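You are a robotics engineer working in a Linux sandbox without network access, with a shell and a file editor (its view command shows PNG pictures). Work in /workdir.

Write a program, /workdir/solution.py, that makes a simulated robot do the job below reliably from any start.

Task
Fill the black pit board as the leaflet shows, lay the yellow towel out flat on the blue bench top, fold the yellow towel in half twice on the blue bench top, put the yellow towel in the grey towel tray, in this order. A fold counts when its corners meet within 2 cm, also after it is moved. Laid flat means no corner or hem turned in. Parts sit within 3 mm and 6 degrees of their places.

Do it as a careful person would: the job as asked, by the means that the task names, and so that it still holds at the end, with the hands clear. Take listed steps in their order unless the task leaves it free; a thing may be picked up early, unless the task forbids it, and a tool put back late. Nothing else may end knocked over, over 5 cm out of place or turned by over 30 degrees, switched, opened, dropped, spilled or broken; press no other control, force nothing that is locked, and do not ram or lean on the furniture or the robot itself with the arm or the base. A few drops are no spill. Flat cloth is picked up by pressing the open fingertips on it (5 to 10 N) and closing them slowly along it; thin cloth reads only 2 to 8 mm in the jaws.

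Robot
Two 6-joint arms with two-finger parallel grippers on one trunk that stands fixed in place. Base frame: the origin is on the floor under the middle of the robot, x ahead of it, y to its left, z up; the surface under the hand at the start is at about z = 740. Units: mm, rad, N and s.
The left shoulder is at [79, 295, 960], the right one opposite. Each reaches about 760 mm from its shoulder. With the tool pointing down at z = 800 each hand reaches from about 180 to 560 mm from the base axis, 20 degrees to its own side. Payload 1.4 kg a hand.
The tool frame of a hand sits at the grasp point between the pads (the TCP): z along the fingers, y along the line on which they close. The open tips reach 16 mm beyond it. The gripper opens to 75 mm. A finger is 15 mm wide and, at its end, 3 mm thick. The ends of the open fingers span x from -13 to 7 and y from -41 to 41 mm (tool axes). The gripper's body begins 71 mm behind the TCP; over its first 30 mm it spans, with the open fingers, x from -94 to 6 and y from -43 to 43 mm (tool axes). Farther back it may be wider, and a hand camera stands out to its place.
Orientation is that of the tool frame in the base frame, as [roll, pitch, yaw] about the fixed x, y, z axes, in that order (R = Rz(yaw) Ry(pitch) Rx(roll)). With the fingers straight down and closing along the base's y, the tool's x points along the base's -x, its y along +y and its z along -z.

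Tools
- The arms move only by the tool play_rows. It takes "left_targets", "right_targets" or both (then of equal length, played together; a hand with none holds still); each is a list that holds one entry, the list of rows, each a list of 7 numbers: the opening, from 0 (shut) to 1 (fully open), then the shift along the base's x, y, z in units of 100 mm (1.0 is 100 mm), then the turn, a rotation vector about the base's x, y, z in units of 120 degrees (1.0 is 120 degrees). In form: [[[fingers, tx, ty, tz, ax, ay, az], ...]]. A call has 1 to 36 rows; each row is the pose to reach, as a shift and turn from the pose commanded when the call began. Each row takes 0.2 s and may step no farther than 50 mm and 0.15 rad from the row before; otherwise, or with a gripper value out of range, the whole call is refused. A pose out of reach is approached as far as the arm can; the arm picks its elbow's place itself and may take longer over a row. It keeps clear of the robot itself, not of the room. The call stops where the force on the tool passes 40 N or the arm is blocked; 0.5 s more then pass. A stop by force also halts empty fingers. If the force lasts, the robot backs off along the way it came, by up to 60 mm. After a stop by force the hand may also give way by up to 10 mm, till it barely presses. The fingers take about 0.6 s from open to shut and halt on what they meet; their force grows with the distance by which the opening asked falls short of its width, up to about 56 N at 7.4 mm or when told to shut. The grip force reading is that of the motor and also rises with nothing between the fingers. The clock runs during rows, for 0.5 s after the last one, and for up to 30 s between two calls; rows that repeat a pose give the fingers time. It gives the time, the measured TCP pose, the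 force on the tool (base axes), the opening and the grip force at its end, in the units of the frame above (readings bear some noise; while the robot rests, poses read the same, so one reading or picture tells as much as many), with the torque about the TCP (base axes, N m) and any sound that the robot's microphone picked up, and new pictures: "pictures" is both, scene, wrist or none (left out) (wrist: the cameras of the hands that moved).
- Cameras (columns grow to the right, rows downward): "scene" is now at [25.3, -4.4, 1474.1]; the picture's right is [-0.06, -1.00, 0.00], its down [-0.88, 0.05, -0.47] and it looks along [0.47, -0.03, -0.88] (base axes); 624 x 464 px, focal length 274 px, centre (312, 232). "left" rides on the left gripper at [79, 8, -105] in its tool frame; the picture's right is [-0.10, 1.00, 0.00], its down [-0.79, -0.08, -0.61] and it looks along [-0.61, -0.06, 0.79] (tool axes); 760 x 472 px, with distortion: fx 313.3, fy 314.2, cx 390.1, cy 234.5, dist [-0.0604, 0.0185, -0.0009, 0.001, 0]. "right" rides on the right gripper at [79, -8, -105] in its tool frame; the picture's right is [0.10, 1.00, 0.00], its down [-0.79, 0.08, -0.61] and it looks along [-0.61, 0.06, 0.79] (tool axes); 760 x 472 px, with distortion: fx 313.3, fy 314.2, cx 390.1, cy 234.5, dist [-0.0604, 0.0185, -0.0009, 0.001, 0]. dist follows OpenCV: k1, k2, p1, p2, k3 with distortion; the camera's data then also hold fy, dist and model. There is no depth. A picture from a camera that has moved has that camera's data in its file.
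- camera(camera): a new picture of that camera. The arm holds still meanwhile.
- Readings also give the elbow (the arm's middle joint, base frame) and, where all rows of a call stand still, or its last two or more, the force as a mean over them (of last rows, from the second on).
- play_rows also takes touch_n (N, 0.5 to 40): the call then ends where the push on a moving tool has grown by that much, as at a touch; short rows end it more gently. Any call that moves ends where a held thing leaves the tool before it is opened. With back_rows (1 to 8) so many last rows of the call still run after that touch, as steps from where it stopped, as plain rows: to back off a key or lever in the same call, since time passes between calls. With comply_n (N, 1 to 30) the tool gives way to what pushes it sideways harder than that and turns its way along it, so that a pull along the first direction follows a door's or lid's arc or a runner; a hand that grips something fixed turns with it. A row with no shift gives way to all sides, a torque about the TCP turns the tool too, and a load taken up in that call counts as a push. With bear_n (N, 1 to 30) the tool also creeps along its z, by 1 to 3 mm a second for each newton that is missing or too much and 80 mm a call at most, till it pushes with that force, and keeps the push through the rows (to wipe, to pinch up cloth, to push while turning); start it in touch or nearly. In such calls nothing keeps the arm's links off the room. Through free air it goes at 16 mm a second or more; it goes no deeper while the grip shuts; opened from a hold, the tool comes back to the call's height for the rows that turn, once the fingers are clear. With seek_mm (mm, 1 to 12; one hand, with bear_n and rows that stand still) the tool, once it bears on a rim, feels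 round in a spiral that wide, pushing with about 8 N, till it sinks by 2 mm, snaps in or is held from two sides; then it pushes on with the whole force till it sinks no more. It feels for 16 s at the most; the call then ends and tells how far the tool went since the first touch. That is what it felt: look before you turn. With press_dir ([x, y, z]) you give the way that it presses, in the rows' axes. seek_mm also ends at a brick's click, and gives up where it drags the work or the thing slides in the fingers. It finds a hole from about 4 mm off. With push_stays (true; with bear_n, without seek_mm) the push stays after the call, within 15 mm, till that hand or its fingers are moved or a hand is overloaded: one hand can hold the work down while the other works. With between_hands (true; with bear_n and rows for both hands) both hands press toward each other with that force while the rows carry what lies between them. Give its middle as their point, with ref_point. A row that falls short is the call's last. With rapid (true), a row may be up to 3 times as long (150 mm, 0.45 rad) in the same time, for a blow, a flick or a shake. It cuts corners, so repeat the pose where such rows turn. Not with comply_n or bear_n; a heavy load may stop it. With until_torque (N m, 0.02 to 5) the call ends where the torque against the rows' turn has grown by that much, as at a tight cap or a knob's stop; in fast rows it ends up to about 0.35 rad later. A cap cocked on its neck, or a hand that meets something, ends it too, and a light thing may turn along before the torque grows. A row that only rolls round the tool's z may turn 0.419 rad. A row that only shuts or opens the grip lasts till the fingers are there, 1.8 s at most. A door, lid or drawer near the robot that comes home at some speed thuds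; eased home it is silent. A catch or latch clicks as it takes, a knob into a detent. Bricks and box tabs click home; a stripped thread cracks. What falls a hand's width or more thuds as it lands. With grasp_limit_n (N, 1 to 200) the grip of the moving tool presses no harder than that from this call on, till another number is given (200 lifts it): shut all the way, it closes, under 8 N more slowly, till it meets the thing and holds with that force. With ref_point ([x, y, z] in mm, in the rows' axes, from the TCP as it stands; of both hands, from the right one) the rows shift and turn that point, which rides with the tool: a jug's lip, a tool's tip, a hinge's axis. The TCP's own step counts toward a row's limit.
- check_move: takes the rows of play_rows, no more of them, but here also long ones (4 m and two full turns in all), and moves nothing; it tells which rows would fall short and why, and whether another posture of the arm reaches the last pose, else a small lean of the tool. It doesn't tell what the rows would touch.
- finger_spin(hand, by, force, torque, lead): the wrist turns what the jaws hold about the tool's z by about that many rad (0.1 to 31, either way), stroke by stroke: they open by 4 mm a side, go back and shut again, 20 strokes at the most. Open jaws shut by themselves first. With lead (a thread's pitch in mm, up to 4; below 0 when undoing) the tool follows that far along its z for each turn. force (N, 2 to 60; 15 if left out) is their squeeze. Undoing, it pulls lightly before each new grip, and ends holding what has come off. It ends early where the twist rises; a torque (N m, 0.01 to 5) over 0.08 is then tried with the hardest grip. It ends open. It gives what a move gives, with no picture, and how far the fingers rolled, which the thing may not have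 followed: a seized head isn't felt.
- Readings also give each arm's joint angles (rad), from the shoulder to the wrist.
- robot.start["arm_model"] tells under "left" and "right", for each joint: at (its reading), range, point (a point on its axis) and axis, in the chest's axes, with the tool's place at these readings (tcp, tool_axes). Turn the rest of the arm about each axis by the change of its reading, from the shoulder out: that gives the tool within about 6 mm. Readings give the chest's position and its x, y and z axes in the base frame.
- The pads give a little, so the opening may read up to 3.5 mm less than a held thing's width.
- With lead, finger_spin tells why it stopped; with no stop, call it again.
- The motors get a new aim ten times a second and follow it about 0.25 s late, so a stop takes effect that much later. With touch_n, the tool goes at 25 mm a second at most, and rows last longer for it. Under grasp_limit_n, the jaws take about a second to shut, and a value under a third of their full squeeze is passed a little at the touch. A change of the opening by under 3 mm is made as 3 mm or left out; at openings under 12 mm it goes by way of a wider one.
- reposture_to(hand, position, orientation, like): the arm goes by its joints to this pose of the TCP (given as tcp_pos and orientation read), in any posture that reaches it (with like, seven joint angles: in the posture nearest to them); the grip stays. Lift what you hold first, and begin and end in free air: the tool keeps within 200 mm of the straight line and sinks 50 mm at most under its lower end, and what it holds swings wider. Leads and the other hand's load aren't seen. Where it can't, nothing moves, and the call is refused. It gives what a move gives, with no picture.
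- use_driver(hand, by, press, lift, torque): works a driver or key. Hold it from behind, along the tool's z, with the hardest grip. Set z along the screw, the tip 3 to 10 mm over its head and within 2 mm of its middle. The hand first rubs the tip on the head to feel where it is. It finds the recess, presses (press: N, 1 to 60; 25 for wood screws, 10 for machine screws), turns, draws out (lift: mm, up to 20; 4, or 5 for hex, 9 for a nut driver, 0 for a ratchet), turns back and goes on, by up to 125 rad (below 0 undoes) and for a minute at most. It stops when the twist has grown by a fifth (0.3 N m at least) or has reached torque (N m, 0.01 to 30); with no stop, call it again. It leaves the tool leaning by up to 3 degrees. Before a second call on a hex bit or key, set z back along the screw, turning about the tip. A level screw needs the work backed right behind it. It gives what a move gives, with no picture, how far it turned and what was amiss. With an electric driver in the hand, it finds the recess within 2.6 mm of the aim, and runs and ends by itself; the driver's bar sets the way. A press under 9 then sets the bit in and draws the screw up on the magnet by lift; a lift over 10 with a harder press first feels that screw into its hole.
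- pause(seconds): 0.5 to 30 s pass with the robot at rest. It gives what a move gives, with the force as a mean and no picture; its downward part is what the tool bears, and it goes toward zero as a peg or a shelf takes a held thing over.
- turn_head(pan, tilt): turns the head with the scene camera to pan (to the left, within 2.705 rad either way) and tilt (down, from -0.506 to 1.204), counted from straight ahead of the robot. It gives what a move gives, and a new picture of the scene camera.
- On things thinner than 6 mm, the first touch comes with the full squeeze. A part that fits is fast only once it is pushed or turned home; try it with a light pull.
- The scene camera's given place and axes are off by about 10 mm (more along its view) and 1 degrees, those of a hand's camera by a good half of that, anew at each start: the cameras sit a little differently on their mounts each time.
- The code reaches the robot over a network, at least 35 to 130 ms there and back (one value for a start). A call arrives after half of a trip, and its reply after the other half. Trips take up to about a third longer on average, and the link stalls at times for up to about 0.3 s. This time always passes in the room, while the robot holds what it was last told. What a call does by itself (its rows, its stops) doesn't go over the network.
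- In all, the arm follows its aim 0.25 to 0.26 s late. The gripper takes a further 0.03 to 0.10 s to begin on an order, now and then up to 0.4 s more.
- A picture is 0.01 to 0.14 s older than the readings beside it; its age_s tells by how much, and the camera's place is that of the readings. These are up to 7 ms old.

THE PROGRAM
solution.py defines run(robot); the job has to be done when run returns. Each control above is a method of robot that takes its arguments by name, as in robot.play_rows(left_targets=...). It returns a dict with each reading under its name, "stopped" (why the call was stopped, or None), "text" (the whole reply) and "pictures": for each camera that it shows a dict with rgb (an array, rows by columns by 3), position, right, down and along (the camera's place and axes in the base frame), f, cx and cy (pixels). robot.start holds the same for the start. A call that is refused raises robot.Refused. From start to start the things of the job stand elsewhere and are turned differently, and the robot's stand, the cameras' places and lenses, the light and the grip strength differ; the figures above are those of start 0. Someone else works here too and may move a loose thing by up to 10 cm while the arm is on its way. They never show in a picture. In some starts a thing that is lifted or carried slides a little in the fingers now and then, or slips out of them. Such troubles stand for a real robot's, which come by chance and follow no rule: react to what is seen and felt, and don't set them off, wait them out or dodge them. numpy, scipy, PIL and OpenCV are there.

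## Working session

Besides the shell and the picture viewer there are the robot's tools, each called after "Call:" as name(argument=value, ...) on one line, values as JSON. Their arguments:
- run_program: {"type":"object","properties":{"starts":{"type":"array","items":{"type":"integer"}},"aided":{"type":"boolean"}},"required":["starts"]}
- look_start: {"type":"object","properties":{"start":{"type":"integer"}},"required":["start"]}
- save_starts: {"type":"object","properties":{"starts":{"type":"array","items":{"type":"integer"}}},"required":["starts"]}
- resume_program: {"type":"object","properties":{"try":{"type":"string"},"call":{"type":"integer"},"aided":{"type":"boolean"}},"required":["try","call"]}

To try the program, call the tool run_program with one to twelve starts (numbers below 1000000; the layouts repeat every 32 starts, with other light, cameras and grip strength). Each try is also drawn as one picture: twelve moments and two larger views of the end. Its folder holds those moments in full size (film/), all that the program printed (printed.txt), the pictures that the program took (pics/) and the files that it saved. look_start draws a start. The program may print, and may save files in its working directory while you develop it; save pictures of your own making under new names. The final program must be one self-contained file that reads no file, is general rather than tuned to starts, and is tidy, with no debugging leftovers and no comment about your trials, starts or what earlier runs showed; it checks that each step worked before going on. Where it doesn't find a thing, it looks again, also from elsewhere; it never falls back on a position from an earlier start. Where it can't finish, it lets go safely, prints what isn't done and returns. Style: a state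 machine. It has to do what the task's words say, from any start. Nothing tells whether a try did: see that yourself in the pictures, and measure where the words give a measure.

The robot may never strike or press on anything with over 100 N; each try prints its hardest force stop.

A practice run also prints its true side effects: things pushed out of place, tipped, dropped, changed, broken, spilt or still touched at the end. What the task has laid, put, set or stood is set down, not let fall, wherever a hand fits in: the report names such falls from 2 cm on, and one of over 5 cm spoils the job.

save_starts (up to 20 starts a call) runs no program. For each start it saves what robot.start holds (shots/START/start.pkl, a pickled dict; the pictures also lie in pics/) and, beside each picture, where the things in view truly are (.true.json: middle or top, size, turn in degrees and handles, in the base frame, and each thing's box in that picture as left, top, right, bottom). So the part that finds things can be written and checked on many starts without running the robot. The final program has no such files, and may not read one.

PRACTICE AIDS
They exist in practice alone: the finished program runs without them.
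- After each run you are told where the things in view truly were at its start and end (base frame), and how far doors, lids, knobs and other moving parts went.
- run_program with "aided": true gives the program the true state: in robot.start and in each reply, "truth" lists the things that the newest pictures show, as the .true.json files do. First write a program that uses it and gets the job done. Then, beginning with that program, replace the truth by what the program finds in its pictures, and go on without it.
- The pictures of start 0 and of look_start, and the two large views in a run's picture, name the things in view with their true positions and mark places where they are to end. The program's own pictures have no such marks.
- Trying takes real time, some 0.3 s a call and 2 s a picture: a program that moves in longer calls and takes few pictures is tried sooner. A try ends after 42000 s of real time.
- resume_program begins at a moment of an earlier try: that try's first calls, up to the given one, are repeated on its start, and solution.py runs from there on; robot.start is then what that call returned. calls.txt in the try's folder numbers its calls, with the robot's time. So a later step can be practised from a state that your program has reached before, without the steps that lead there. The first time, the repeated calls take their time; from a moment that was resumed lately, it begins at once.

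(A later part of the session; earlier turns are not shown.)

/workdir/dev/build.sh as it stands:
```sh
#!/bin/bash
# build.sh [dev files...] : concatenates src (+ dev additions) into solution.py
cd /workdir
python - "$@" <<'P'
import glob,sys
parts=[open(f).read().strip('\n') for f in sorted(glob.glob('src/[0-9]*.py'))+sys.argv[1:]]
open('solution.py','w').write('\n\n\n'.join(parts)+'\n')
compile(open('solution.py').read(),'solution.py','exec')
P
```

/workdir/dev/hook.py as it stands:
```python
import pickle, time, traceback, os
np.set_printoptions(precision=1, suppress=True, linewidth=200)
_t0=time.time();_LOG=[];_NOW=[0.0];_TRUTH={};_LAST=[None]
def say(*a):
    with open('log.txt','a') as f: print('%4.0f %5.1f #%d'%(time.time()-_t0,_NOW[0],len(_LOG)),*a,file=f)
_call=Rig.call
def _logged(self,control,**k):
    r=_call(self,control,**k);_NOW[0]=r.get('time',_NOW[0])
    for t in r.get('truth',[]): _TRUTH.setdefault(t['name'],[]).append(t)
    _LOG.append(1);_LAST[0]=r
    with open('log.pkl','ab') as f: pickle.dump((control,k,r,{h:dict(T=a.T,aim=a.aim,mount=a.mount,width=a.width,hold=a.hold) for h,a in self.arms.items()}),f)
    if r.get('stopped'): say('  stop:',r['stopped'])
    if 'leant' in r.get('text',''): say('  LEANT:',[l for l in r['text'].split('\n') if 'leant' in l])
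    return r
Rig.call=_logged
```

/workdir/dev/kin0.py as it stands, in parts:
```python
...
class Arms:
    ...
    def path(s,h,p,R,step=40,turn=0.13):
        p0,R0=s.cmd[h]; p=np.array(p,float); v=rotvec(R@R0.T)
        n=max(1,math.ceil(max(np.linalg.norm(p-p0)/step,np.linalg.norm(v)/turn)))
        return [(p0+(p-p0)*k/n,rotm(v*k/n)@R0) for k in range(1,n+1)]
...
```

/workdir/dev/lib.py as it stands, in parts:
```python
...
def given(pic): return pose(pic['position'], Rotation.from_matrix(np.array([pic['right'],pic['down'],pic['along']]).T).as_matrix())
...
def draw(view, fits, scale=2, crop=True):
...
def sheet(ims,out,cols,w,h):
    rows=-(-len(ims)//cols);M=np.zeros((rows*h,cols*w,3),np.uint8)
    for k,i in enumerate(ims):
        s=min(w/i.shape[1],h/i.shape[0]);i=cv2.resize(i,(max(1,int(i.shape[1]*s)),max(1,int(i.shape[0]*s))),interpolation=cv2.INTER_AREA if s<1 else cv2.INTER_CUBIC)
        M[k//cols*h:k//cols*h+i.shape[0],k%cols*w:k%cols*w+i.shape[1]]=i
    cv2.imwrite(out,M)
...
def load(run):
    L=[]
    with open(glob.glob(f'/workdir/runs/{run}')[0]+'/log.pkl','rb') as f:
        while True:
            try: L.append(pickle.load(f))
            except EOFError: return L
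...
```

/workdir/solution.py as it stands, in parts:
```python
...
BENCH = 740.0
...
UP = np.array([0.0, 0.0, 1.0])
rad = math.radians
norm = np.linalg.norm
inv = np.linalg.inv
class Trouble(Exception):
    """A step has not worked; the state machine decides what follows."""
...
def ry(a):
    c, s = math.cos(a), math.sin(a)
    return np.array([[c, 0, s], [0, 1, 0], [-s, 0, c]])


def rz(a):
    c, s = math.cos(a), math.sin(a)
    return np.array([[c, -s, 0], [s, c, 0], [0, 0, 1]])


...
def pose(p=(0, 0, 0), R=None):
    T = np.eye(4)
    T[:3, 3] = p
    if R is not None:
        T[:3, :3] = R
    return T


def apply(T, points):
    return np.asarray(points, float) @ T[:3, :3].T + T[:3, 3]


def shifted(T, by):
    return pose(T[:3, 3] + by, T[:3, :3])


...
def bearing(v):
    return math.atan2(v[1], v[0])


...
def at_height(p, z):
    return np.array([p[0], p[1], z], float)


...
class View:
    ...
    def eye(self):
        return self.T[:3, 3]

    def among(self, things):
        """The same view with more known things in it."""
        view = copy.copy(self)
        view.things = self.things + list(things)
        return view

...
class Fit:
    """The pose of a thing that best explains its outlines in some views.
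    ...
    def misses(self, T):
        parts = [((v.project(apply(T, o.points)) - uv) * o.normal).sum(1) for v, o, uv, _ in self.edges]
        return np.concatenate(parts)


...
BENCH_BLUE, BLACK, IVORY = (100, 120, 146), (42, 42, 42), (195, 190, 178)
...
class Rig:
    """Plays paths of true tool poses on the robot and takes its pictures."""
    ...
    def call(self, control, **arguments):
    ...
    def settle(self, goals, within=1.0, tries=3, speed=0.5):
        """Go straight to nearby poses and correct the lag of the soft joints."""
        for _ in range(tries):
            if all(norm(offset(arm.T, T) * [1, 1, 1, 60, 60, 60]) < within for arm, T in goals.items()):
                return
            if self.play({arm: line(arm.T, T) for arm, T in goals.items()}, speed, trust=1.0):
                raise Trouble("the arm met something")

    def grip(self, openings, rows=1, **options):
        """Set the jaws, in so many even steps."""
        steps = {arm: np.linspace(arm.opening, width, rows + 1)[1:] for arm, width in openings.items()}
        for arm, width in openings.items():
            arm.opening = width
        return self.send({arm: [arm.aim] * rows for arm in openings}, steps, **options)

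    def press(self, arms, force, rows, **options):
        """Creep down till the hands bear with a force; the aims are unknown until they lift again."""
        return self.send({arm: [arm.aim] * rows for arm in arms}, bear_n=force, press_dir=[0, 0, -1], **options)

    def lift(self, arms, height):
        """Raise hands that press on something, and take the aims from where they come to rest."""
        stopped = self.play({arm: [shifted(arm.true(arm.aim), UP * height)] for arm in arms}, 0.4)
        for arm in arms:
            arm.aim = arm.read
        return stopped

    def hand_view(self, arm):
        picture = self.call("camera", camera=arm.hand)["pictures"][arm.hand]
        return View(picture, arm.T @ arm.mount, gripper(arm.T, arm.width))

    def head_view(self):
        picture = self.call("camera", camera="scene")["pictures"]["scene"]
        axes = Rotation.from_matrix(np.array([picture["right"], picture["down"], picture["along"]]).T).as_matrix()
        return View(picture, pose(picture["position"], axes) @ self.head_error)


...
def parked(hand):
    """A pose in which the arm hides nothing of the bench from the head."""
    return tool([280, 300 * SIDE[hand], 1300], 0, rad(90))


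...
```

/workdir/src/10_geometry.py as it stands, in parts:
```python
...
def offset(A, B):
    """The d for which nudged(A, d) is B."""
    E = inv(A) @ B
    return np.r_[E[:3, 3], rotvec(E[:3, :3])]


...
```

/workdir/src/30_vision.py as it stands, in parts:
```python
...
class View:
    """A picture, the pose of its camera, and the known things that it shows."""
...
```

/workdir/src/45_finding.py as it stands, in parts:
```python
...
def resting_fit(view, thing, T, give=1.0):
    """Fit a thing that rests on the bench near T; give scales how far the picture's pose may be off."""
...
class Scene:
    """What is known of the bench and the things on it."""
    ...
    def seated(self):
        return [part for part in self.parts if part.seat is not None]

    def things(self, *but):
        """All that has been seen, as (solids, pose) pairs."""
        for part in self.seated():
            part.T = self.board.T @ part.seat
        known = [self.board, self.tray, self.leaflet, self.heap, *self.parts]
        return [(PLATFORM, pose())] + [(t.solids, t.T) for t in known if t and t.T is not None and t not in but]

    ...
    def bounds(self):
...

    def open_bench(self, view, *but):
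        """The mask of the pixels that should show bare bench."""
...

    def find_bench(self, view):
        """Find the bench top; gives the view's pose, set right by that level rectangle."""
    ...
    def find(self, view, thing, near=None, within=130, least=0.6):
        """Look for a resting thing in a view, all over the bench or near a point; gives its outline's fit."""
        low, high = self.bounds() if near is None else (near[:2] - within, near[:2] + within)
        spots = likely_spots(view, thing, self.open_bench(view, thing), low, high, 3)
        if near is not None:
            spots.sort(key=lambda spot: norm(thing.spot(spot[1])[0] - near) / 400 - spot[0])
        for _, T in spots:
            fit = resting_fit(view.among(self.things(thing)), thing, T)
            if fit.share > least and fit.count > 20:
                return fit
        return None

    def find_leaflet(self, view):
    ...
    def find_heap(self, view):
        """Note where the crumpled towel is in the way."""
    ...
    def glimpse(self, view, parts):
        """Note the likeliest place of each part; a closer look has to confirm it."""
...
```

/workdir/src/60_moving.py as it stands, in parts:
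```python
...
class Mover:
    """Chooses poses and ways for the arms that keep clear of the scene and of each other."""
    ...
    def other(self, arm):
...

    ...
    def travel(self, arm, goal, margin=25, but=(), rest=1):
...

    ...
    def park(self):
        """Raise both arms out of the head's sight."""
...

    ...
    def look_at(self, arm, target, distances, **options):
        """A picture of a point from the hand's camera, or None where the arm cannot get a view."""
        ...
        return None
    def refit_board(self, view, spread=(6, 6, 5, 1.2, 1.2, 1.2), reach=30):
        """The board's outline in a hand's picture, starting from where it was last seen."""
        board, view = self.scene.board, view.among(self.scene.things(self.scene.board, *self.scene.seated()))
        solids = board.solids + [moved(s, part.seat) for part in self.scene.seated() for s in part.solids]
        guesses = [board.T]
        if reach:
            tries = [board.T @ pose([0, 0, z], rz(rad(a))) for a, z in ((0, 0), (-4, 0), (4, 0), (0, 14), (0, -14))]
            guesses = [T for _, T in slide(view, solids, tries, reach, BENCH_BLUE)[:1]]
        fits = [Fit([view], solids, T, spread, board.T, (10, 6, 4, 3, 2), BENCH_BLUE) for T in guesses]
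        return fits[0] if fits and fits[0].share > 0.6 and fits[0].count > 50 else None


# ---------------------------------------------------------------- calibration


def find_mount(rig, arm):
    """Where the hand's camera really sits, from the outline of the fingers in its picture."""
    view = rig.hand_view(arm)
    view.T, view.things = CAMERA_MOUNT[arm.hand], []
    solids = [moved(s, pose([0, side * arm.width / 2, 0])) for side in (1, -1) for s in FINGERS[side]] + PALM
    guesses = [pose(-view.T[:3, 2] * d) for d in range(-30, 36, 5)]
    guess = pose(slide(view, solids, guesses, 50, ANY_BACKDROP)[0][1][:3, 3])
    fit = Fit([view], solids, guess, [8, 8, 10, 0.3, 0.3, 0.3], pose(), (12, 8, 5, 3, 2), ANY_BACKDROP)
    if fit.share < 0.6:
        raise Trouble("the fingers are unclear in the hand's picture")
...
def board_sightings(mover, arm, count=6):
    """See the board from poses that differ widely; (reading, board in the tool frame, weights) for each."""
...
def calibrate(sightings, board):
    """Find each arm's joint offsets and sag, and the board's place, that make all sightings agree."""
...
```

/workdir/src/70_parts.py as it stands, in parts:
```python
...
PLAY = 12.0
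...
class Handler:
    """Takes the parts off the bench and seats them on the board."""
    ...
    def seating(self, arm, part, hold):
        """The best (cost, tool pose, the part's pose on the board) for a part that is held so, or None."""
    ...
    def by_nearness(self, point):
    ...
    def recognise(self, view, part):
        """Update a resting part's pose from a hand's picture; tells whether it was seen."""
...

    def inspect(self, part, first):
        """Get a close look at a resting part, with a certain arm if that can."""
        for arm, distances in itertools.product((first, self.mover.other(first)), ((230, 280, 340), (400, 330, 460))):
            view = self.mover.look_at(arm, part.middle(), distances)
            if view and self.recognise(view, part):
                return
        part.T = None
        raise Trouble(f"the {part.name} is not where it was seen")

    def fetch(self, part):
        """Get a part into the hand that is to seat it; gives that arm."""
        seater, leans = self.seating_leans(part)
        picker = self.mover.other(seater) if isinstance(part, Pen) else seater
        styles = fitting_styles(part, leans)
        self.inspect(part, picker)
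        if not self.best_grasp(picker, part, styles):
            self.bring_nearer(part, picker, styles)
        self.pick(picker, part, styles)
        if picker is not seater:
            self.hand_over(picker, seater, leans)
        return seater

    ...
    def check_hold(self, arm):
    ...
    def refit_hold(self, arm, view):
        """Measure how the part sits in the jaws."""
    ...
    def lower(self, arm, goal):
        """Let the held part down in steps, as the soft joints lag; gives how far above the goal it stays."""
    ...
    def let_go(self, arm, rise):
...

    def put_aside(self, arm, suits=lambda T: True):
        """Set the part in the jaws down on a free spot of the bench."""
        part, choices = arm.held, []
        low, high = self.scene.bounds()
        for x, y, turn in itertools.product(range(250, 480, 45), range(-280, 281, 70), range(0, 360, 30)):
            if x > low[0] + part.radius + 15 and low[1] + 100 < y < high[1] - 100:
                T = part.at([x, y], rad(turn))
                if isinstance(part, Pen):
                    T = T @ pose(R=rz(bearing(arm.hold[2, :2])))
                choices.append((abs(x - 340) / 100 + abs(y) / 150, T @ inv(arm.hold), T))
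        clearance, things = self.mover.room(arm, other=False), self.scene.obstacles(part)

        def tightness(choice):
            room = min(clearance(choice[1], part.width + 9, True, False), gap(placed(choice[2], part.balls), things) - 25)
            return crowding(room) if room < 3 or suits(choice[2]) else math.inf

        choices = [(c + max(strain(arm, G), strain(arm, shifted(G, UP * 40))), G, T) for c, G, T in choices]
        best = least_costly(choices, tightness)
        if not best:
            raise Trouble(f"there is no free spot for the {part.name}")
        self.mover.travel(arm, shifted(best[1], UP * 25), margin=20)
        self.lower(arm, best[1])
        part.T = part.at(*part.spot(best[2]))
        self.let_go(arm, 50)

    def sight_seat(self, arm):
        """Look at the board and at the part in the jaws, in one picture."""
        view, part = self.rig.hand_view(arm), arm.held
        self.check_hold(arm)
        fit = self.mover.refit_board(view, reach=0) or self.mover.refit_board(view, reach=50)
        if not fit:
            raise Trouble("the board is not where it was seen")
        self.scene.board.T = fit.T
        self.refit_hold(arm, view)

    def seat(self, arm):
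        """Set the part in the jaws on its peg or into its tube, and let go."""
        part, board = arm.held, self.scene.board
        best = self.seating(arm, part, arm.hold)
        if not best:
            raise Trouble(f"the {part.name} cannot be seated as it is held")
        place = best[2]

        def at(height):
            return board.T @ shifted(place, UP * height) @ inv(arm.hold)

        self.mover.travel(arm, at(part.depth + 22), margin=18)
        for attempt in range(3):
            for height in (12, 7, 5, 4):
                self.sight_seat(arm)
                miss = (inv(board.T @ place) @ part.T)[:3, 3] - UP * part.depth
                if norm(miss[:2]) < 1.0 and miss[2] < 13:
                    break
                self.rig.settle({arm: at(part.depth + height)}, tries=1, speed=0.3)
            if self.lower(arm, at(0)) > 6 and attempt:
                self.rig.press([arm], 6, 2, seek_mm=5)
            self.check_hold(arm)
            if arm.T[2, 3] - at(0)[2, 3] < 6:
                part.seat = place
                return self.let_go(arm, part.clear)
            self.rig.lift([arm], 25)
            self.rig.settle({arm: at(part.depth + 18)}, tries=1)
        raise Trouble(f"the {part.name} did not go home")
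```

```bash
cd /workdir; cat > dev/sub.py <<'E'
def sub(f,a,b):
    f='/workdir/'+f;s=open(f).read();assert s.count(a)==1,(f,s.count(a),a);open(f,'w').write(s.replace(a,b))
def span(f,a,b,new):
    """replace from the start of a up to the start of b"""
    f='/workdir/'+f;s=open(f).read();assert s.count(a)==1,(f,s.count(a),a);i=s.index(a);j=s.index(b,i+1) if b else len(s);open(f,'w').write(s[:i]+new+s[j:])
E
python - <<'E'
exec(open('/workdir/dev/sub.py').read())
P='src/70_parts.py'
span(P,'    def inspect(self, part, first):','    def fetch(self','''    def confirm(self, part, first):
        """Get a close look at a resting part, with a certain arm if that can; tells whether it is there."""
        for arm, distances in ((first, (230, 280, 340)), (first, (400, 330, 460)), (self.mover.other(first), (300, 400))):
            view = self.mover.look_at(arm, part.middle(), distances)
            if view and self.recognise(view, part):
                return True
        part.T = None
        return False

    def inspect(self, part, first):
        """Make sure where a part rests; if it is not where it was seen, the hands' cameras search the bench."""
        if part.T is not None and self.confirm(part, first):
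            return
        middle = self.scene.bench.T[1, 3]
        spots = [np.array([x, middle + y, BENCH]) for x in (260, 560) for y in (420, 140, -140, -420)]
        for spot in sorted(spots, key=lambda spot: abs(spot[1] - first.T[1, 3]) + spot[0]):
            view = self.mover.look_at(self.by_nearness(spot)[0], spot, (380, 320, 460))
            fit = view and self.scene.find(view, part, least=0.5)
            if fit:
                part.T = fit.T
                if self.confirm(part, first):
                    return
        raise Trouble(f"the {part.name} is nowhere to be seen")

''')
span(P,'    def put_aside(self','        clearance, things = ','''    def put_aside(self, arm, suits=lambda T: True):
        """Set the part in the jaws down on a free spot of the bench; a pen as flat as the hand allows."""
        part, choices = arm.held, []
        low, high = self.scene.bounds()
        slants = (0, 20, 40, 60) if isinstance(part, Pen) else (0,)
        for x, y, turn, slant in itertools.product(range(250, 480, 45), range(-280, 281, 70), range(0, 360, 30), slants):
            if x > low[0] + part.radius + 15 and low[1] + 100 < y < high[1] - 100:
                T = part.at([x, y], rad(turn))
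                if isinstance(part, Pen):
                    T = T @ pose(R=ry(rad(-slant)) @ rz(-bearing(arm.hold[2, :2])))
                choices.append((abs(x - 340) / 100 + abs(y) / 150 + slant / 2, T @ inv(arm.hold), T))
''')
sub(P,'''        part.T = part.at(*part.spot(best[2]))
        self.let_go(arm, 50)
''','''        part.T = part.at(best[2][:3, 3] if isinstance(part, Ring) else part.middle(best[2]), part.spot(best[2])[1])
        self.let_go(arm, 50)
''') if 0 else None
span(P,'    def sight_seat(self','',
'''    def sight_seat(self, arm):
        """Look at the board and at the part in the jaws, in one picture; tells whether the board was seen."""
        view = self.rig.hand_view(arm)
        self.check_hold(arm)
        fit = self.mover.refit_board(view, reach=0) or self.mover.refit_board(view, reach=50)
        if fit:
            self.scene.board.T = fit.T
        self.refit_hold(arm, view)
        return fit is not None

    def over_seat(self, arm, place, height):
        return self.scene.board.T @ shifted(place, UP * height) @ inv(arm.hold)

    def approach_seat(self, arm):
        """Carry the part in the jaws to above its place, wherever the board is by then; gives that place."""
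        part, board = arm.held, self.scene.board
        for _ in range(4):
            best = self.seating(arm, part, arm.hold)
            if not best:
                raise Trouble(f"the {part.name} cannot be seated as it is held")
            self.mover.travel(arm, self.over_seat(arm, best[2], part.depth + 40), margin=20)
            if not self.sight_seat(arm):
                self.mover.find_board(arm)
            elif norm(part.T[:2, 3] - (board.T @ best[2])[:2, 3]) < 20:
                return best[2]
        raise Trouble("the board does not keep still")

    def insert(self, arm, place, feel):
        """Line the part up over its place and let it down, feeling round if need be; tells whether it went home."""
        part = arm.held
        for height in (14, 8, 6, 5, 4):
            self.rig.settle({arm: self.over_seat(arm, place, part.depth + height)}, tries=1, speed=0.35)
            if not self.sight_seat(arm):
                return False
            miss = (inv(self.scene.board.T @ place) @ part.T)[:3, 3] - UP * part.depth
            if norm(miss[:2]) < 1.0 and miss[2] < 13:
                break
        home = self.over_seat(arm, place, 0)
        if self.lower(arm, home) > 6 and feel:
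            self.rig.press([arm], 6, 2, seek_mm=5)
        self.check_hold(arm)
        return arm.T[2, 3] - home[2, 3] < 6

    def seat(self, arm):
        """Set the part in the jaws on its peg or into its tube, and let go."""
        part = arm.held
        for attempt in range(4):
            place = self.approach_seat(arm)
            if self.insert(arm, place, attempt > 0):
                part.seat = place
                return self.let_go(arm, part.clear)
            self.rig.lift([arm], part.depth + 20)
        raise Trouble(f"the {part.name} did not go home")

    def at_home(self, view, part):
        """How much of a seated part's outline shows where it should; None if too little of it is in sight."""
        fit = Fit([view.among(self.scene.things(part))], part.solids, part.T, [1, 1, 1, 2, 2, 20], reaches=(4, 3, 2), behind=BENCH_BLUE)
        return fit.share if len(fit.edges[0][3]) > 20 else None
''')
M='src/60_moving.py'
sub(M,'''        return fits[0] if fits and fits[0].share > 0.6 and fits[0].count > 50 else None
''','''        return fits[0] if fits and fits[0].share > 0.6 and fits[0].count > 50 else None

    def find_board(self, first):
        """Find the board again from farther off; gives the view that shows it."""
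        board = self.scene.board
        for arm, distances in ((first, (340, 400, 280)), (self.other(first), (400, 480, 560))):
            view = self.look_at(arm, board.middle(), distances, margin=50)
            fit = view and self.refit_board(view, (40, 40, 8, 2, 2, 10), 60)
            if view and not fit:
                fit = self.scene.find(view, board, board.spot()[0], least=0.5)
            if fit:
                board.T = fit.T
                return view
        raise Trouble("the board is not to be seen")
''')
sub('src/45_finding.py','''        low, high = self.bounds() if near is None''','''        but = [thing, *self.seated()] if thing is self.board else [thing]
        low, high = self.bounds() if near is None''')
sub('src/45_finding.py','self.open_bench(view, thing), low, high, 3)','self.open_bench(view, *but), low, high, 3)')
sub('src/45_finding.py','resting_fit(view.among(self.things(thing)), thing, T)','resting_fit(view.among(self.things(*but)), thing, T)')
E
cat > src/90_job.py <<'E'
# ---------------------------------------------------------------- the job as a state machine

SETBACKS_ALLOWED = 12


class Job:
    """Each state does one step, checks it and gives the state that follows."""

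    def __init__(self, robot):
        self.rig, self.scene = Rig(robot), Scene()
        self.mover = Mover(self.rig, self.scene)
        self.handler = Handler(self.mover)
        self.arms = self.rig.arms
        self.stage = self.get_ready
        self.setbacks = 0

    def run(self):
        state = self.stage
        while state:
            try:
                state = state()
            except Trouble as trouble:
                print(f"Setback: {trouble}.")
                self.setbacks += 1
                state = self.recover if self.setbacks <= SETBACKS_ALLOWED else self.give_up

    def must_find(self, view, thing, near=None, least=0.5):
        fit = self.scene.find(view, thing, near, least=least)
        if not fit:
            raise Trouble(f"the {thing.name} is not to be seen")
        return fit.T

    def survey(self):
        """Look at all things from the head."""
        self.mover.park()
        scene, view = self.scene, self.rig.head_view()
        if scene.board.T is None:
            scene.board.T = self.must_find(view, scene.board)
        else:
            seen = scene.find(view, scene.board, scene.board.spot()[0], least=0.5)
            if seen and norm(seen.T[:2, 3] - scene.board.T[:2, 3]) > 10:
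                scene.board.T = seen.T
        scene.find_leaflet(view)
        scene.find_heap(view)
        scene.tray.T = self.must_find(view, scene.tray, least=0.3)
        scene.glimpse(view, [part for part in scene.parts if part.seat is None])

    def align_head(self):
        """Correct the head camera's pose by the bench top and, once the hands have measured it, by the board."""
        scene, self.rig.head_error = self.scene, np.eye(4)
        view = self.rig.head_view()
        given, view.T = view.T, scene.find_bench(view)
        if scene.board.T is not None:
            shift = scene.board.spot()[0] - scene.board.spot(self.must_find(view, scene.board))[0]
            if norm(shift) < 35:
                view.T, scene.bench.T = shifted(view.T, shift), shifted(scene.bench.T, shift)
        self.rig.head_error = inv(given) @ view.T

    def get_ready(self):
        self.mover.park()
        self.rig.call("turn_head", pan=0.04 * self.setbacks * (-1) ** self.setbacks, tilt=1.05)
        for arm in self.arms.values():
            find_mount(self.rig, arm)
        self.scene.board.T = None
        self.align_head()
        self.survey()
        return self.calibrate_arms

    def calibrate_arms(self):
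        sightings = {}
        for hand in ("right", "left"):
            sightings[self.arms[hand]] = board_sightings(self.mover, self.arms[hand])
            self.mover.travel(self.arms[hand], parked(hand), rest=0)
        self.misses = calibrate(sightings, self.scene.board)
        self.align_head()
        self.survey()
        self.stage = self.fill_board
        return self.stage

    def fill_board(self):
        loose = [part for part in self.scene.parts if part.seat is None]
        if not loose:
            return self.check_board
        self.handler.seat(self.handler.fetch(loose[0]))
        return self.fill_board

    def check_board(self):
        return None

    def recover(self):
        """Put down what the hands hold, look at everything anew and take up the stage again."""
        self.free_hands()
        if self.stage != self.get_ready:
            self.survey()
        return self.stage

    def free_hands(self):
        for arm in self.arms.values():
            if arm.held and arm.width < arm.held.width - 5:
                arm.held = None
        holding = [arm for arm in self.arms.values() if arm.held]
        if len(holding) == 2:
            self.rig.grip({holding[0]: holding[0].held.width + 2 * PLAY}, grasp_limit_n=200)
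            holding.pop(0).held = None
        for arm in holding:
            self.handler.put_aside(arm)
        self.rig.grip({arm: 50 for arm in self.arms.values()}, grasp_limit_n=200)

    def give_up(self):
        return None


def run(robot):
    Job(robot).run()
E
cat > dev/common.py <<'E'
START=int(os.getcwd().split('start')[-1].split('_')[0])
NAMES={'socket':'wheel nut socket'}
def truth_of(name,near):
    c=[t for k,v in _TRUTH.items() if k.endswith(name) for t in v[-6:] if 'centre' in t][::-1]
    return min(c,key=lambda t:round(norm(np.array(t['centre'][:2])-near[:2])/20),default=None)
def traced(cls,name,after=None):
    f=getattr(cls,name)
    def g(self,*a,**k):
        t=time.process_time()
        try: r=f(self,*a,**k)
        except Trouble as e: say(name,'TROUBLE',e);raise
        m=after(self,r,*a,**k) if after else ''
        if m is not None: say(name,m)
        return r
    g.__name__=name;setattr(cls,name,g)
def hold_text(arm):
    if arm.held is None: return 'empty'
    return '%s w%.1f hold %s tilt %.1f'%(arm.hand[0],arm.width,arm.hold[:3,3].round(1),np.degrees(np.arctan2(arm.hold[0,2],-arm.hold[2,2])))
def on_board(part):
    b=_TRUTH['black pit board'][-1];B=pose(at_height(b['centre'],BENCH),rz(rad(b['yaw'])));t=truth_of(part.name,apply(B,part.seat[:3,3]))
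    return (apply(inv(B),t['centre'])-part.seat[:3,3]).round(1),t['tilt'],b['centre'],b['yaw']
def seat_note(H,r,arm):
    p=H.scene.seated()[-1];v=H.rig.hand_view(arm);f=H.mover.refit_board(v,reach=0)
    if f: H.scene.board.T=f.T
    H.scene.things()
    return p.name,on_board(p) if _TRUTH else '',f and round(f.share,2),[(q.name[:3],None if s is None else round(s,2)) for q in H.scene.seated() for s in [H.at_home(v,q)]]
traced(Handler,'inspect',lambda H,r,p,a:(p.name,p.middle().round(),_TRUTH and truth_of(p.name,p.middle())['centre']))
traced(Handler,'confirm',lambda H,r,p,a:None if r else 'FAILED')
traced(Handler,'bring_nearer');traced(Handler,'put_aside')
traced(Handler,'pick',lambda H,r,a,p,s:hold_text(a))
traced(Handler,'hand_over',lambda H,r,g,t,l:hold_text(t))
traced(Handler,'refit_hold',lambda H,r,a,v:None)
traced(Handler,'sight_seat',lambda H,r,a:(r,hold_text(a),apply(inv(H.scene.board.T),a.held.T[:3,3]).round(1)))
traced(Handler,'lower',lambda H,r,a,g:(round(r,1),a.force))
traced(Handler,'seat',seat_note);traced(Mover,'find_board',lambda M,r,a:M.scene.board.spot())
traced(Job,'calibrate_arms',lambda J,r:(norm(J.misses.reshape(-1,6),axis=1),J.scene.board.spot(),_TRUTH and truth_of('pit board',J.scene.board.spot()[0])['centre'],[p.name for p in J.scene.parts if p.T is None]))
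traced(Job,'recover');traced(Job,'get_ready');traced(Job,'fill_board',lambda J,r:None)
def print(*a): say('PRINT',*a)
E
cat > dev/ex9.py <<'E'
def run(robot):
  try:
    J=Job(robot);keep={0:range(8),1:range(5,8),2:range(0,5)}[START//32%3];all_parts=J.scene.parts
    def fill(self):
        loose=[p for k,p in enumerate(all_parts) if p.seat is None and k in keep]
        if not loose: self.mover.find_board(self.arms['left']);return None
        self.handler.seat(self.handler.fetch(loose[0]));return self.fill_board
    Job.fill_board=fill
    global SETBACKS_ALLOWED;SETBACKS_ALLOWED=3
    J.run()
  except Exception: say(traceback.format_exc())
E
dev/build.sh dev/hook.py dev/common.py dev/ex9.py; python -m pyflakes solution.py 2>/dev/null | head
```

```text
(no output)
```

Call:
run_program(starts=[43,36,59,74,69], aided=true)

```text
start 43: the program crashed; ended at 6 s after 7 calls; force stops 0; side effects: none; picture: runs/013_start43/film.png
truly, at the start (base frame, mm): black pit board middle [463.0, 277.0, 763.0], turned -78.0 degrees; red wheel nut middle [232.0, 344.0, 750.0], turned -162.0 degrees; red wheel nut middle [196.0, 78.0, 750.0], turned 74.0 degrees; blue wheel nut middle [275.0, 89.0, 750.0], turned 71.0 degrees; blue wheel nut middle [313.0, 475.0, 750.0], turned 7.0 degrees; wheel nut socket middle [309.0, 214.0, 761.0], turned 151.0 degrees; orange paint marker middle [198.0, -388.0, 747.0], turned -10.0 degrees; green valve tool middle [257.0, -230.0, 746.0], turned 153.0 degrees; tyre pressure tester middle [307.0, -385.0, 747.0], turned 22.0 degrees; yellow towel middle [394.0, 20.0, 758.0], its own corners [[351.0, 64.0, 743.0], [290.0, -35.0, 743.0], [552.0, -21.0, 743.0], [379.0, 130.0, 744.0]], 37% lying open; blue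 bench top top [498.0, -20.0, 740.0], turned -90.0 degrees; tray top [545.0, -379.0, 744.0], turned -73.0 degrees; leaflet middle [680.0, 292.0, 873.0], turned -88.0 degrees; grey towel tray middle [545.0, -379.0, 752.0], turned -73.0 degrees
truly, at the end (base frame, mm): black pit board middle [463.0, 277.0, 763.0], turned -78.0 degrees; red wheel nut middle [232.0, 344.0, 750.0], turned -162.0 degrees; red wheel nut middle [196.0, 78.0, 750.0], turned 74.0 degrees; blue wheel nut middle [275.0, 89.0, 750.0], turned 71.0 degrees; blue wheel nut middle [313.0, 475.0, 750.0], turned 7.0 degrees; wheel nut socket middle [309.0, 214.0, 761.0], turned 151.0 degrees; orange paint marker middle [198.0, -388.0, 747.0], turned -10.0 degrees; green valve tool middle [257.0, -230.0, 746.0], turned 153.0 degrees; tyre pressure tester middle [307.0, -385.0, 747.0], turned 22.0 degrees; yellow towel middle [394.0, 20.0, 758.0], its own corners [[351.0, 64.0, 743.0], [290.0, -35.0, 743.0], [552.0, -21.0, 743.0], [379.0, 130.0, 744.0]], 37% lying open; blue bench top top [498.0, -20.0, 740.0], turned -90.0 degrees; tray top [545.0, -379.0, 744.0], turned -73.0 degrees
Traceback (most recent call last):
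  File "solution.py", line 1795, in run
    J.run()
    ~~~~~^^
  File "solution.py", line 1633, in run
    state = state()
  File "solution.py", line 1758, in g
    if m is not None: say(name,m)
                      ~~~^^^^^^^^
  File "solution.py", line 1733, in say
    with open('log.txt','a') as f: print('%4.0f %5.1f #%d'%(time.time()-_t0,_NOW[0],len(_LOG)),*a,file=f)
                                   ~~~~~^^^^^^^^^^^^^^^^^^^^^^^^^^^^^^^^^^^^^^^^^^^^^^^^^^^^^^^^^^^^^^^^^
TypeError: print() got an unexpected keyword argument 'file'

During handling of the above exception, another exception occurred:

Traceback (most recent call last):
  File "solution.py", line 1796, in run
    except Exception: say(traceback.format_exc())
                      ~~~^^^^^^^^^^^^^^^^^^^^^^^^
  File "solution.py", line 1733, in say
    with open('log.txt','a') as f: print('%4.0f %5.1f #%d'%(time.time()-_t0,_NOW[0],len(_LOG)),*a,file=f)
                                   ~~~~~^^^^^^^^^^^^^^^^^^^^^^^^^^^^^^^^^^^^^^^^^^^^^^^^^^^^^^^^^^^^^^^^^
TypeError: print() got an unexpected keyword argument 'file'

start 36: the program crashed; ended at 5 s after 5 calls; force stops 0; side effects: none; picture: runs/013_start36/film.png
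truly, at the start (base frame, mm): black pit board middle [594.0, 250.0, 763.0], turned -104.0 degrees; red wheel nut middle [509.0, 493.0, 750.0], turned -66.0 degrees; red wheel nut middle [367.0, 432.0, 750.0], turned -178.0 degrees; blue wheel nut middle [468.0, 60.0, 750.0], turned 163.0 degrees; blue wheel nut middle [331.0, -16.0, 750.0], turned 155.0 degrees; wheel nut socket middle [407.0, 325.0, 761.0], turned -37.0 degrees; orange paint marker middle [319.0, -450.0, 747.0], turned -2.0 degrees; green valve tool middle [281.0, -227.0, 746.0], turned 165.0 degrees; tyre pressure tester middle [364.0, -334.0, 747.0], turned -7.0 degrees; yellow towel middle [507.0, -131.0, 760.0], its own corners [[411.0, -111.0, 743.0], [419.0, -198.0, 743.0], [670.0, -127.0, 743.0], [453.0, -37.0, 769.0]], 33% lying open; blue bench top top [598.0, -70.0, 740.0], turned -90.0 degrees; tray top [545.0, -379.0, 744.0], turned -108.0 degrees; grey towel tray middle [545.0, -379.0, 752.0], turned -108.0 degrees
truly, at the end (base frame, mm): black pit board middle [594.0, 250.0, 763.0], turned -104.0 degrees; red wheel nut middle [509.0, 493.0, 750.0], turned -66.0 degrees; red wheel nut middle [367.0, 432.0, 750.0], turned -178.0 degrees; blue wheel nut middle [468.0, 60.0, 750.0], turned 163.0 degrees; blue wheel nut middle [331.0, -16.0, 750.0], turned 155.0 degrees; wheel nut socket middle [407.0, 325.0, 761.0], turned -37.0 degrees; orange paint marker middle [319.0, -450.0, 747.0], turned -2.0 degrees; green valve tool middle [281.0, -227.0, 746.0], turned 165.0 degrees; tyre pressure tester middle [364.0, -334.0, 747.0], turned -7.0 degrees; yellow towel middle [507.0, -131.0, 760.0], its own corners [[411.0, -111.0, 743.0], [419.0, -198.0, 743.0], [670.0, -127.0, 743.0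], [453.0, -37.0, 769.0]], 33% lying open; blue bench top top [598.0, -70.0, 740.0], turned -90.0 degrees; tray top [545.0, -379.0, 744.0], turned -108.0 degrees
Traceback (most recent call last):
  File "solution.py", line 1755, in g
    try: r=f(self,*a,**k)
           ~^^^^^^^^^^^^^
  File "solution.py", line 1677, in get_ready
    self.align_head()
    ~~~~~~~~~~~~~~~^^
  File "solution.py", line 1664, in align_head
    given, view.T = view.T, scene.find_bench(view)
                            ~~~~~~~~~~~~~~~~^^^^^^
  File "solution.py", line 728, in find_bench
    raise Trouble("the bench's edges are unclear")
<run_path>.Trouble: the bench's edges are unclear

During handling of the above exception, another exception occurred:

Traceback (most recent call last):
  File "solution.py", line 1795, in run
    J.run()
    ~~~~~^^
  File "solution.py", line 1633, in run
    state = state()
  File "solution.py", line 1756, in g
    except Trouble as e: say(name,'TROUBLE',e);raise
                         ~~~^^^^^^^^^^^^^^^^^^
  File "solution.py", line 1733, in say
    with open('log.txt','a') as f: print('%4.0f %5.1f #%d'%(time.time()-_t0,_NOW[0],len(_LOG)),*a,file=f)
                                   ~~~~~^^^^^^^^^^^^^^^^^^^^^^^^^^^^^^^^^^^^^^^^^^^^^^^^^^^^^^^^^^^^^^^^^
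TypeError: print() got an unexpected keyword argument 'file'

During handling of the above exception, another exception occurred:

Traceback (most recent call last):
  File "solution.py", line 1796, in run
    except Exception: say(traceback.format_exc())
                      ~~~^^^^^^^^^^^^^^^^^^^^^^^^
  File "solution.py", line 1733, in say
    with open('log.txt','a') as f: print('%4.0f %5.1f #%d'%(time.time()-_t0,_NOW[0],len(_LOG)),*a,file=f)
                                   ~~~~~^^^^^^^^^^^^^^^^^^^^^^^^^^^^^^^^^^^^^^^^^^^^^^^^^^^^^^^^^^^^^^^^^
TypeError: print() got an unexpected keyword argument 'file'

start 59: the program crashed; ended at 6 s after 7 calls; force stops 0; side effects: none; picture: runs/013_start59/film.png
truly, at the start (base frame, mm): black pit board middle [562.0, 479.0, 763.0], turned 2.0 degrees; red wheel nut middle [382.0, 325.0, 750.0], turned 88.0 degrees; red wheel nut middle [561.0, 338.0, 750.0], turned -166.0 degrees; blue wheel nut middle [291.0, 585.0, 750.0], turned 74.0 degrees; blue wheel nut middle [308.0, 467.0, 750.0], turned -95.0 degrees; wheel nut socket middle [315.0, 259.0, 761.0], turned 84.0 degrees; orange paint marker middle [299.0, -143.0, 747.0], turned -12.0 degrees; green valve tool middle [389.0, 154.0, 746.0], turned -3.0 degrees; tyre pressure tester middle [372.0, -40.0, 747.0], turned 12.0 degrees; yellow towel middle [491.0, 150.0, 757.0], its own corners [[432.0, 246.0, 743.0], [376.0, 94.0, 743.0], [610.0, 39.0, 743.0], [546.0, 240.0, 744.0]], 38% lying open; blue bench top top [598.0, 180.0, 740.0], turned -90.0 degrees; tray top [584.0, -95.0, 744.0], turned -86.0 degrees; grey towel tray middle [584.0, -95.0, 752.0], turned -86.0 degrees
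truly, at the end (base frame, mm): black pit board middle [562.0, 479.0, 763.0], turned 2.0 degrees; red wheel nut middle [382.0, 325.0, 750.0], turned 88.0 degrees; red wheel nut middle [561.0, 338.0, 750.0], turned -166.0 degrees; blue wheel nut middle [291.0, 585.0, 750.0], turned 74.0 degrees; blue wheel nut middle [308.0, 467.0, 750.0], turned -95.0 degrees; wheel nut socket middle [315.0, 259.0, 761.0], turned 84.0 degrees; orange paint marker middle [299.0, -143.0, 747.0], turned -12.0 degrees; green valve tool middle [389.0, 154.0, 746.0], turned -3.0 degrees; tyre pressure tester middle [372.0, -40.0, 747.0], turned 12.0 degrees; yellow towel middle [491.0, 150.0, 757.0], its own corners [[432.0, 246.0, 743.0], [376.0, 94.0, 743.0], [610.0, 39.0, 743.0], [546.0, 240.0, 744.0]], 38% lying open; blue bench top top [598.0, 180.0, 740.0], turned -90.0 degrees; tray top [584.0, -95.0, 744.0], turned -86.0 degrees
Traceback (most recent call last):
  File "solution.py", line 1795, in run
    J.run()
    ~~~~~^^
  File "solution.py", line 1633, in run
    state = state()
  File "solution.py", line 1758, in g
    if m is not None: say(name,m)
                      ~~~^^^^^^^^
  File "solution.py", line 1733, in say
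    with open('log.txt','a') as f: print('%4.0f %5.1f #%d'%(time.time()-_t0,_NOW[0],len(_LOG)),*a,file=f)
                                   ~~~~~^^^^^^^^^^^^^^^^^^^^^^^^^^^^^^^^^^^^^^^^^^^^^^^^^^^^^^^^^^^^^^^^^
TypeError: print() got an unexpected keyword argument 'file'

During handling of the above exception, another exception occurred:

Traceback (most recent call last):
  File "solution.py", line 1796, in run
    except Exception: say(traceback.format_exc())
                      ~~~^^^^^^^^^^^^^^^^^^^^^^^^
  File "solution.py", line 1733, in say
    with open('log.txt','a') as f: print('%4.0f %5.1f #%d'%(time.time()-_t0,_NOW[0],len(_LOG)),*a,file=f)
                                   ~~~~~^^^^^^^^^^^^^^^^^^^^^^^^^^^^^^^^^^^^^^^^^^^^^^^^^^^^^^^^^^^^^^^^^
TypeError: print() got an unexpected keyword argument 'file'

start 74: the program crashed; ended at 6 s after 7 calls; force stops 0; side effects: none; picture: runs/013_start74/film.png
truly, at the start (base frame, mm): black pit board middle [480.0, 262.0, 763.0], turned -83.0 degrees; red wheel nut middle [278.0, 167.0, 750.0], turned -141.0 degrees; red wheel nut middle [320.0, 269.0, 750.0], turned -58.0 degrees; blue wheel nut middle [189.0, 201.0, 750.0], turned -12.0 degrees; blue wheel nut middle [323.0, 36.0, 750.0], turned -165.0 degrees; wheel nut socket middle [205.0, -104.0, 761.0], turned -108.0 degrees; orange paint marker middle [332.0, -525.0, 747.0], turned 3.0 degrees; green valve tool middle [268.0, -201.0, 746.0], turned 160.0 degrees; tyre pressure tester middle [314.0, -335.0, 747.0], turned -14.0 degrees; yellow towel middle [499.0, -157.0, 757.0], its own corners [[447.0, -99.0, 743.0], [383.0, -203.0, 743.0], [630.0, -193.0, 743.0], [575.0, -35.0, 745.0]], 41% lying open; blue bench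 top top [498.0, -120.0, 740.0], turned -90.0 degrees; tray top [533.0, -473.0, 744.0], turned -93.0 degrees; grey towel tray middle [533.0, -473.0, 752.0], turned -93.0 degrees; leaflet middle [682.0, 183.0, 873.0], turned -90.0 degrees
truly, at the end (base frame, mm): black pit board middle [480.0, 262.0, 763.0], turned -83.0 degrees; red wheel nut middle [278.0, 167.0, 750.0], turned -141.0 degrees; red wheel nut middle [320.0, 269.0, 750.0], turned -58.0 degrees; blue wheel nut middle [189.0, 201.0, 750.0], turned -12.0 degrees; blue wheel nut middle [323.0, 36.0, 750.0], turned -165.0 degrees; wheel nut socket middle [205.0, -104.0, 761.0], turned -108.0 degrees; orange paint marker middle [332.0, -525.0, 747.0], turned 3.0 degrees; green valve tool middle [268.0, -201.0, 746.0], turned 160.0 degrees; tyre pressure tester middle [314.0, -335.0, 747.0], turned -14.0 degrees; yellow towel middle [499.0, -157.0, 757.0], its own corners [[447.0, -99.0, 743.0], [383.0, -203.0, 743.0], [630.0, -193.0, 743.0], [575.0, -35.0, 745.0]], 41% lying open; tray top [533.0, -473.0, 744.0], turned -93.0 degrees
Traceback (most recent call last):
  File "solution.py", line 1795, in run
    J.run()
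    ~~~~~^^
  File "solution.py", line 1633, in run
    state = state()
  File "solution.py", line 1758, in g
    if m is not None: say(name,m)
                      ~~~^^^^^^^^
  File "solution.py", line 1733, in say
    with open('log.txt','a') as f: print('%4.0f %5.1f #%d'%(time.time()-_t0,_NOW[0],len(_LOG)),*a,file=f)
                                   ~~~~~^^^^^^^^^^^^^^^^^^^^^^^^^^^^^^^^^^^^^^^^^^^^^^^^^^^^^^^^^^^^^^^^^
TypeError: print() got an unexpected keyword argument 'file'

During handling of the above exception, another exception occurred:

Traceback (most recent call last):
  File "solution.py", line 1796, in run
    except Exception: say(traceback.format_exc())
                      ~~~^^^^^^^^^^^^^^^^^^^^^^^^
  File "solution.py", line 1733, in say
    with open('log.txt','a') as f: print('%4.0f %5.1f #%d'%(time.time()-_t0,_NOW[0],len(_LOG)),*a,file=f)
                                   ~~~~~^^^^^^^^^^^^^^^^^^^^^^^^^^^^^^^^^^^^^^^^^^^^^^^^^^^^^^^^^^^^^^^^^
TypeError: print() got an unexpected keyword argument 'file'

start 69: the program crashed; ended at 6 s after 7 calls; force stops 0; side effects: none; picture: runs/013_start69/film.png
truly, at the start (base frame, mm): black pit board middle [623.0, 263.0, 763.0], turned 102.0 degrees; red wheel nut middle [435.0, -18.0, 750.0], turned 4.0 degrees; red wheel nut middle [444.0, 410.0, 750.0], turned -121.0 degrees; blue wheel nut middle [680.0, 80.0, 750.0], turned 133.0 degrees; blue wheel nut middle [423.0, 280.0, 750.0], turned 69.0 degrees; wheel nut socket middle [492.0, 51.0, 761.0], turned 179.0 degrees; orange paint marker middle [357.0, -329.0, 747.0], turned 4.0 degrees; green valve tool middle [381.0, -169.0, 746.0], turned -170.0 degrees; tyre pressure tester middle [412.0, -403.0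, 747.0], turned -10.0 degrees; yellow towel middle [541.0, -138.0, 760.0], its own corners [[515.0, -80.0, 743.0], [428.0, -172.0, 743.0], [689.0, -210.0, 759.0], [545.0, -37.0, 746.0]], 36% lying open; blue bench top top [648.0, -70.0, 740.0], turned -90.0 degrees; tray top [558.0, -325.0, 744.0], turned -87.0 degrees; grey towel tray middle [558.0, -325.0, 752.0], turned -87.0 degrees
truly, at the end (base frame, mm): black pit board middle [623.0, 263.0, 763.0], turned 102.0 degrees; red wheel nut middle [435.0, -18.0, 750.0], turned 4.0 degrees; red wheel nut middle [444.0, 410.0, 750.0], turned -121.0 degrees; blue wheel nut middle [680.0, 80.0, 750.0], turned 133.0 degrees; blue wheel nut middle [423.0, 280.0, 750.0], turned 69.0 degrees; wheel nut socket middle [492.0, 51.0, 761.0], turned 179.0 degrees; orange paint marker middle [357.0, -329.0, 747.0], turned 4.0 degrees; green valve tool middle [381.0, -169.0, 746.0], turned -170.0 degrees; tyre pressure tester middle [412.0, -403.0, 747.0], turned -10.0 degrees; yellow towel middle [541.0, -138.0, 760.0], its own corners [[515.0, -80.0, 743.0], [428.0, -172.0, 743.0], [689.0, -210.0, 759.0], [545.0, -37.0, 746.0]], 36% lying open; blue bench top top [648.0, -70.0, 740.0], turned -90.0 degrees; tray top [558.0, -325.0, 744.0], turned -87.0 degrees
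Traceback (most recent call last):
  File "solution.py", line 1795, in run
    J.run()
    ~~~~~^^
  File "solution.py", line 1633, in run
    state = state()
  File "solution.py", line 1758, in g
    if m is not None: say(name,m)
                      ~~~^^^^^^^^
  File "solution.py", line 1733, in say
    with open('log.txt','a') as f: print('%4.0f %5.1f #%d'%(time.time()-_t0,_NOW[0],len(_LOG)),*a,file=f)
                                   ~~~~~^^^^^^^^^^^^^^^^^^^^^^^^^^^^^^^^^^^^^^^^^^^^^^^^^^^^^^^^^^^^^^^^^
TypeError: print() got an unexpected keyword argument 'file'

During handling of the above exception, another exception occurred:

Traceback (most recent call last):
  File "solution.py", line 1796, in run
    except Exception: say(traceback.format_exc())
                      ~~~^^^^^^^^^^^^^^^^^^^^^^^^
  File "solution.py", line 1733, in say
    with open('log.txt','a') as f: print('%4.0f %5.1f #%d'%(time.time()-_t0,_NOW[0],len(_LOG)),*a,file=f)
                                   ~~~~~^^^^^^^^^^^^^^^^^^^^^^^^^^^^^^^^^^^^^^^^^^^^^^^^^^^^^^^^^^^^^^^^^
TypeError: print() got an unexpected keyword argument 'file'
```

```bash
cd /workdir; python - <<'E'
exec(open('/workdir/dev/sub.py').read())
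sub('dev/hook.py',"with open('log.txt','a') as f: print('%4.0f %5.1f #%d'%(time.time()-_t0,_NOW[0],len(_LOG)),*a,file=f)","with open('log.txt','a') as f: f.write(' '.join(map(str,('%4.0f %5.1f #%d'%(time.time()-_t0,_NOW[0],len(_LOG)),*a)))+'\\n')")
E
cat > tmp/bench.py <<'E'
exec(open('/workdir/dev/lib.py').read())
ims=[];_Fit=Fit;last=[]
class Fit(_Fit):
    def __init__(s,*a,**k): _Fit.__init__(s,*a,**k);last.append(s)
for run in sorted(glob.glob('runs/013*')+glob.glob('runs/007*')+glob.glob('runs/01[01]_start1*')):
    pic=[r['pictures']['scene'] for c,k,r,st in load(os.path.basename(run)) if c=='camera' and 'scene' in r['pictures']][:1]
    if not pic: continue
    v=View(pic[0],given(pic[0]));S=Scene();n=int(run.split('start')[1])%32
    try: T=S.find_bench(v);d=offset(v.T,T);print(run,round(last[-1].share,2),last[-1].count,S.bench.T[:2,3].round(),d[:3].round(),np.degrees(d[3:]).round(1))
    except Trouble: print(run,'FAIL',round(last[-1].share,2),last[-1].count)
    if last[-1].share<.6: ims.append(draw(last[-1].edges[0][0],[last[-1]],crop=False))
if ims: sheet(ims[:4],'tmp/a.png',2,800,600)
E
python tmp/bench.py
```

```text
runs/010_start1 0.89 267 [629.  70.] [5. 9. 8.] [ 0.3 -0.4  0.5]
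runs/010_start10 0.57 120 [ 523. -139.] [-28.   4.  24.] [-0.7  2.  -1.2]
runs/011_start1 0.88 265 [629.  70.] [5. 9. 8.] [ 0.3 -0.4  0.5]
runs/011_start129 0.89 266 [646.  83.] [0. 6. 2.] [ 0.3 -0.1  0.6]
runs/011_start161 0.69 206 [653.  64.] [-13.   2.  -7.] [0.3 0.7 0.2]
runs/011_start193 0.89 266 [648.  98.] [-14.  -7.  -8.] [-0.3  0.7  0.6]
runs/013_start36 FAIL 0.34 101
runs/013_start43 0.83 173 [507. -20.] [ 2. -4. -2.] [-0.3 -0.  -1.4]
runs/013_start59 0.83 228 [593. 180.] [ 7.  8. -4.] [ 0.8 -0.4 -0.2]
runs/013_start69 0.88 262 [658. -61.] [-5. -8.  4.] [-0.7  0.4 -0.4]
runs/013_start74 0.86 170 [ 484. -111.] [ 3.  5. -5.] [ 0.5 -0.2 -0.3]
```

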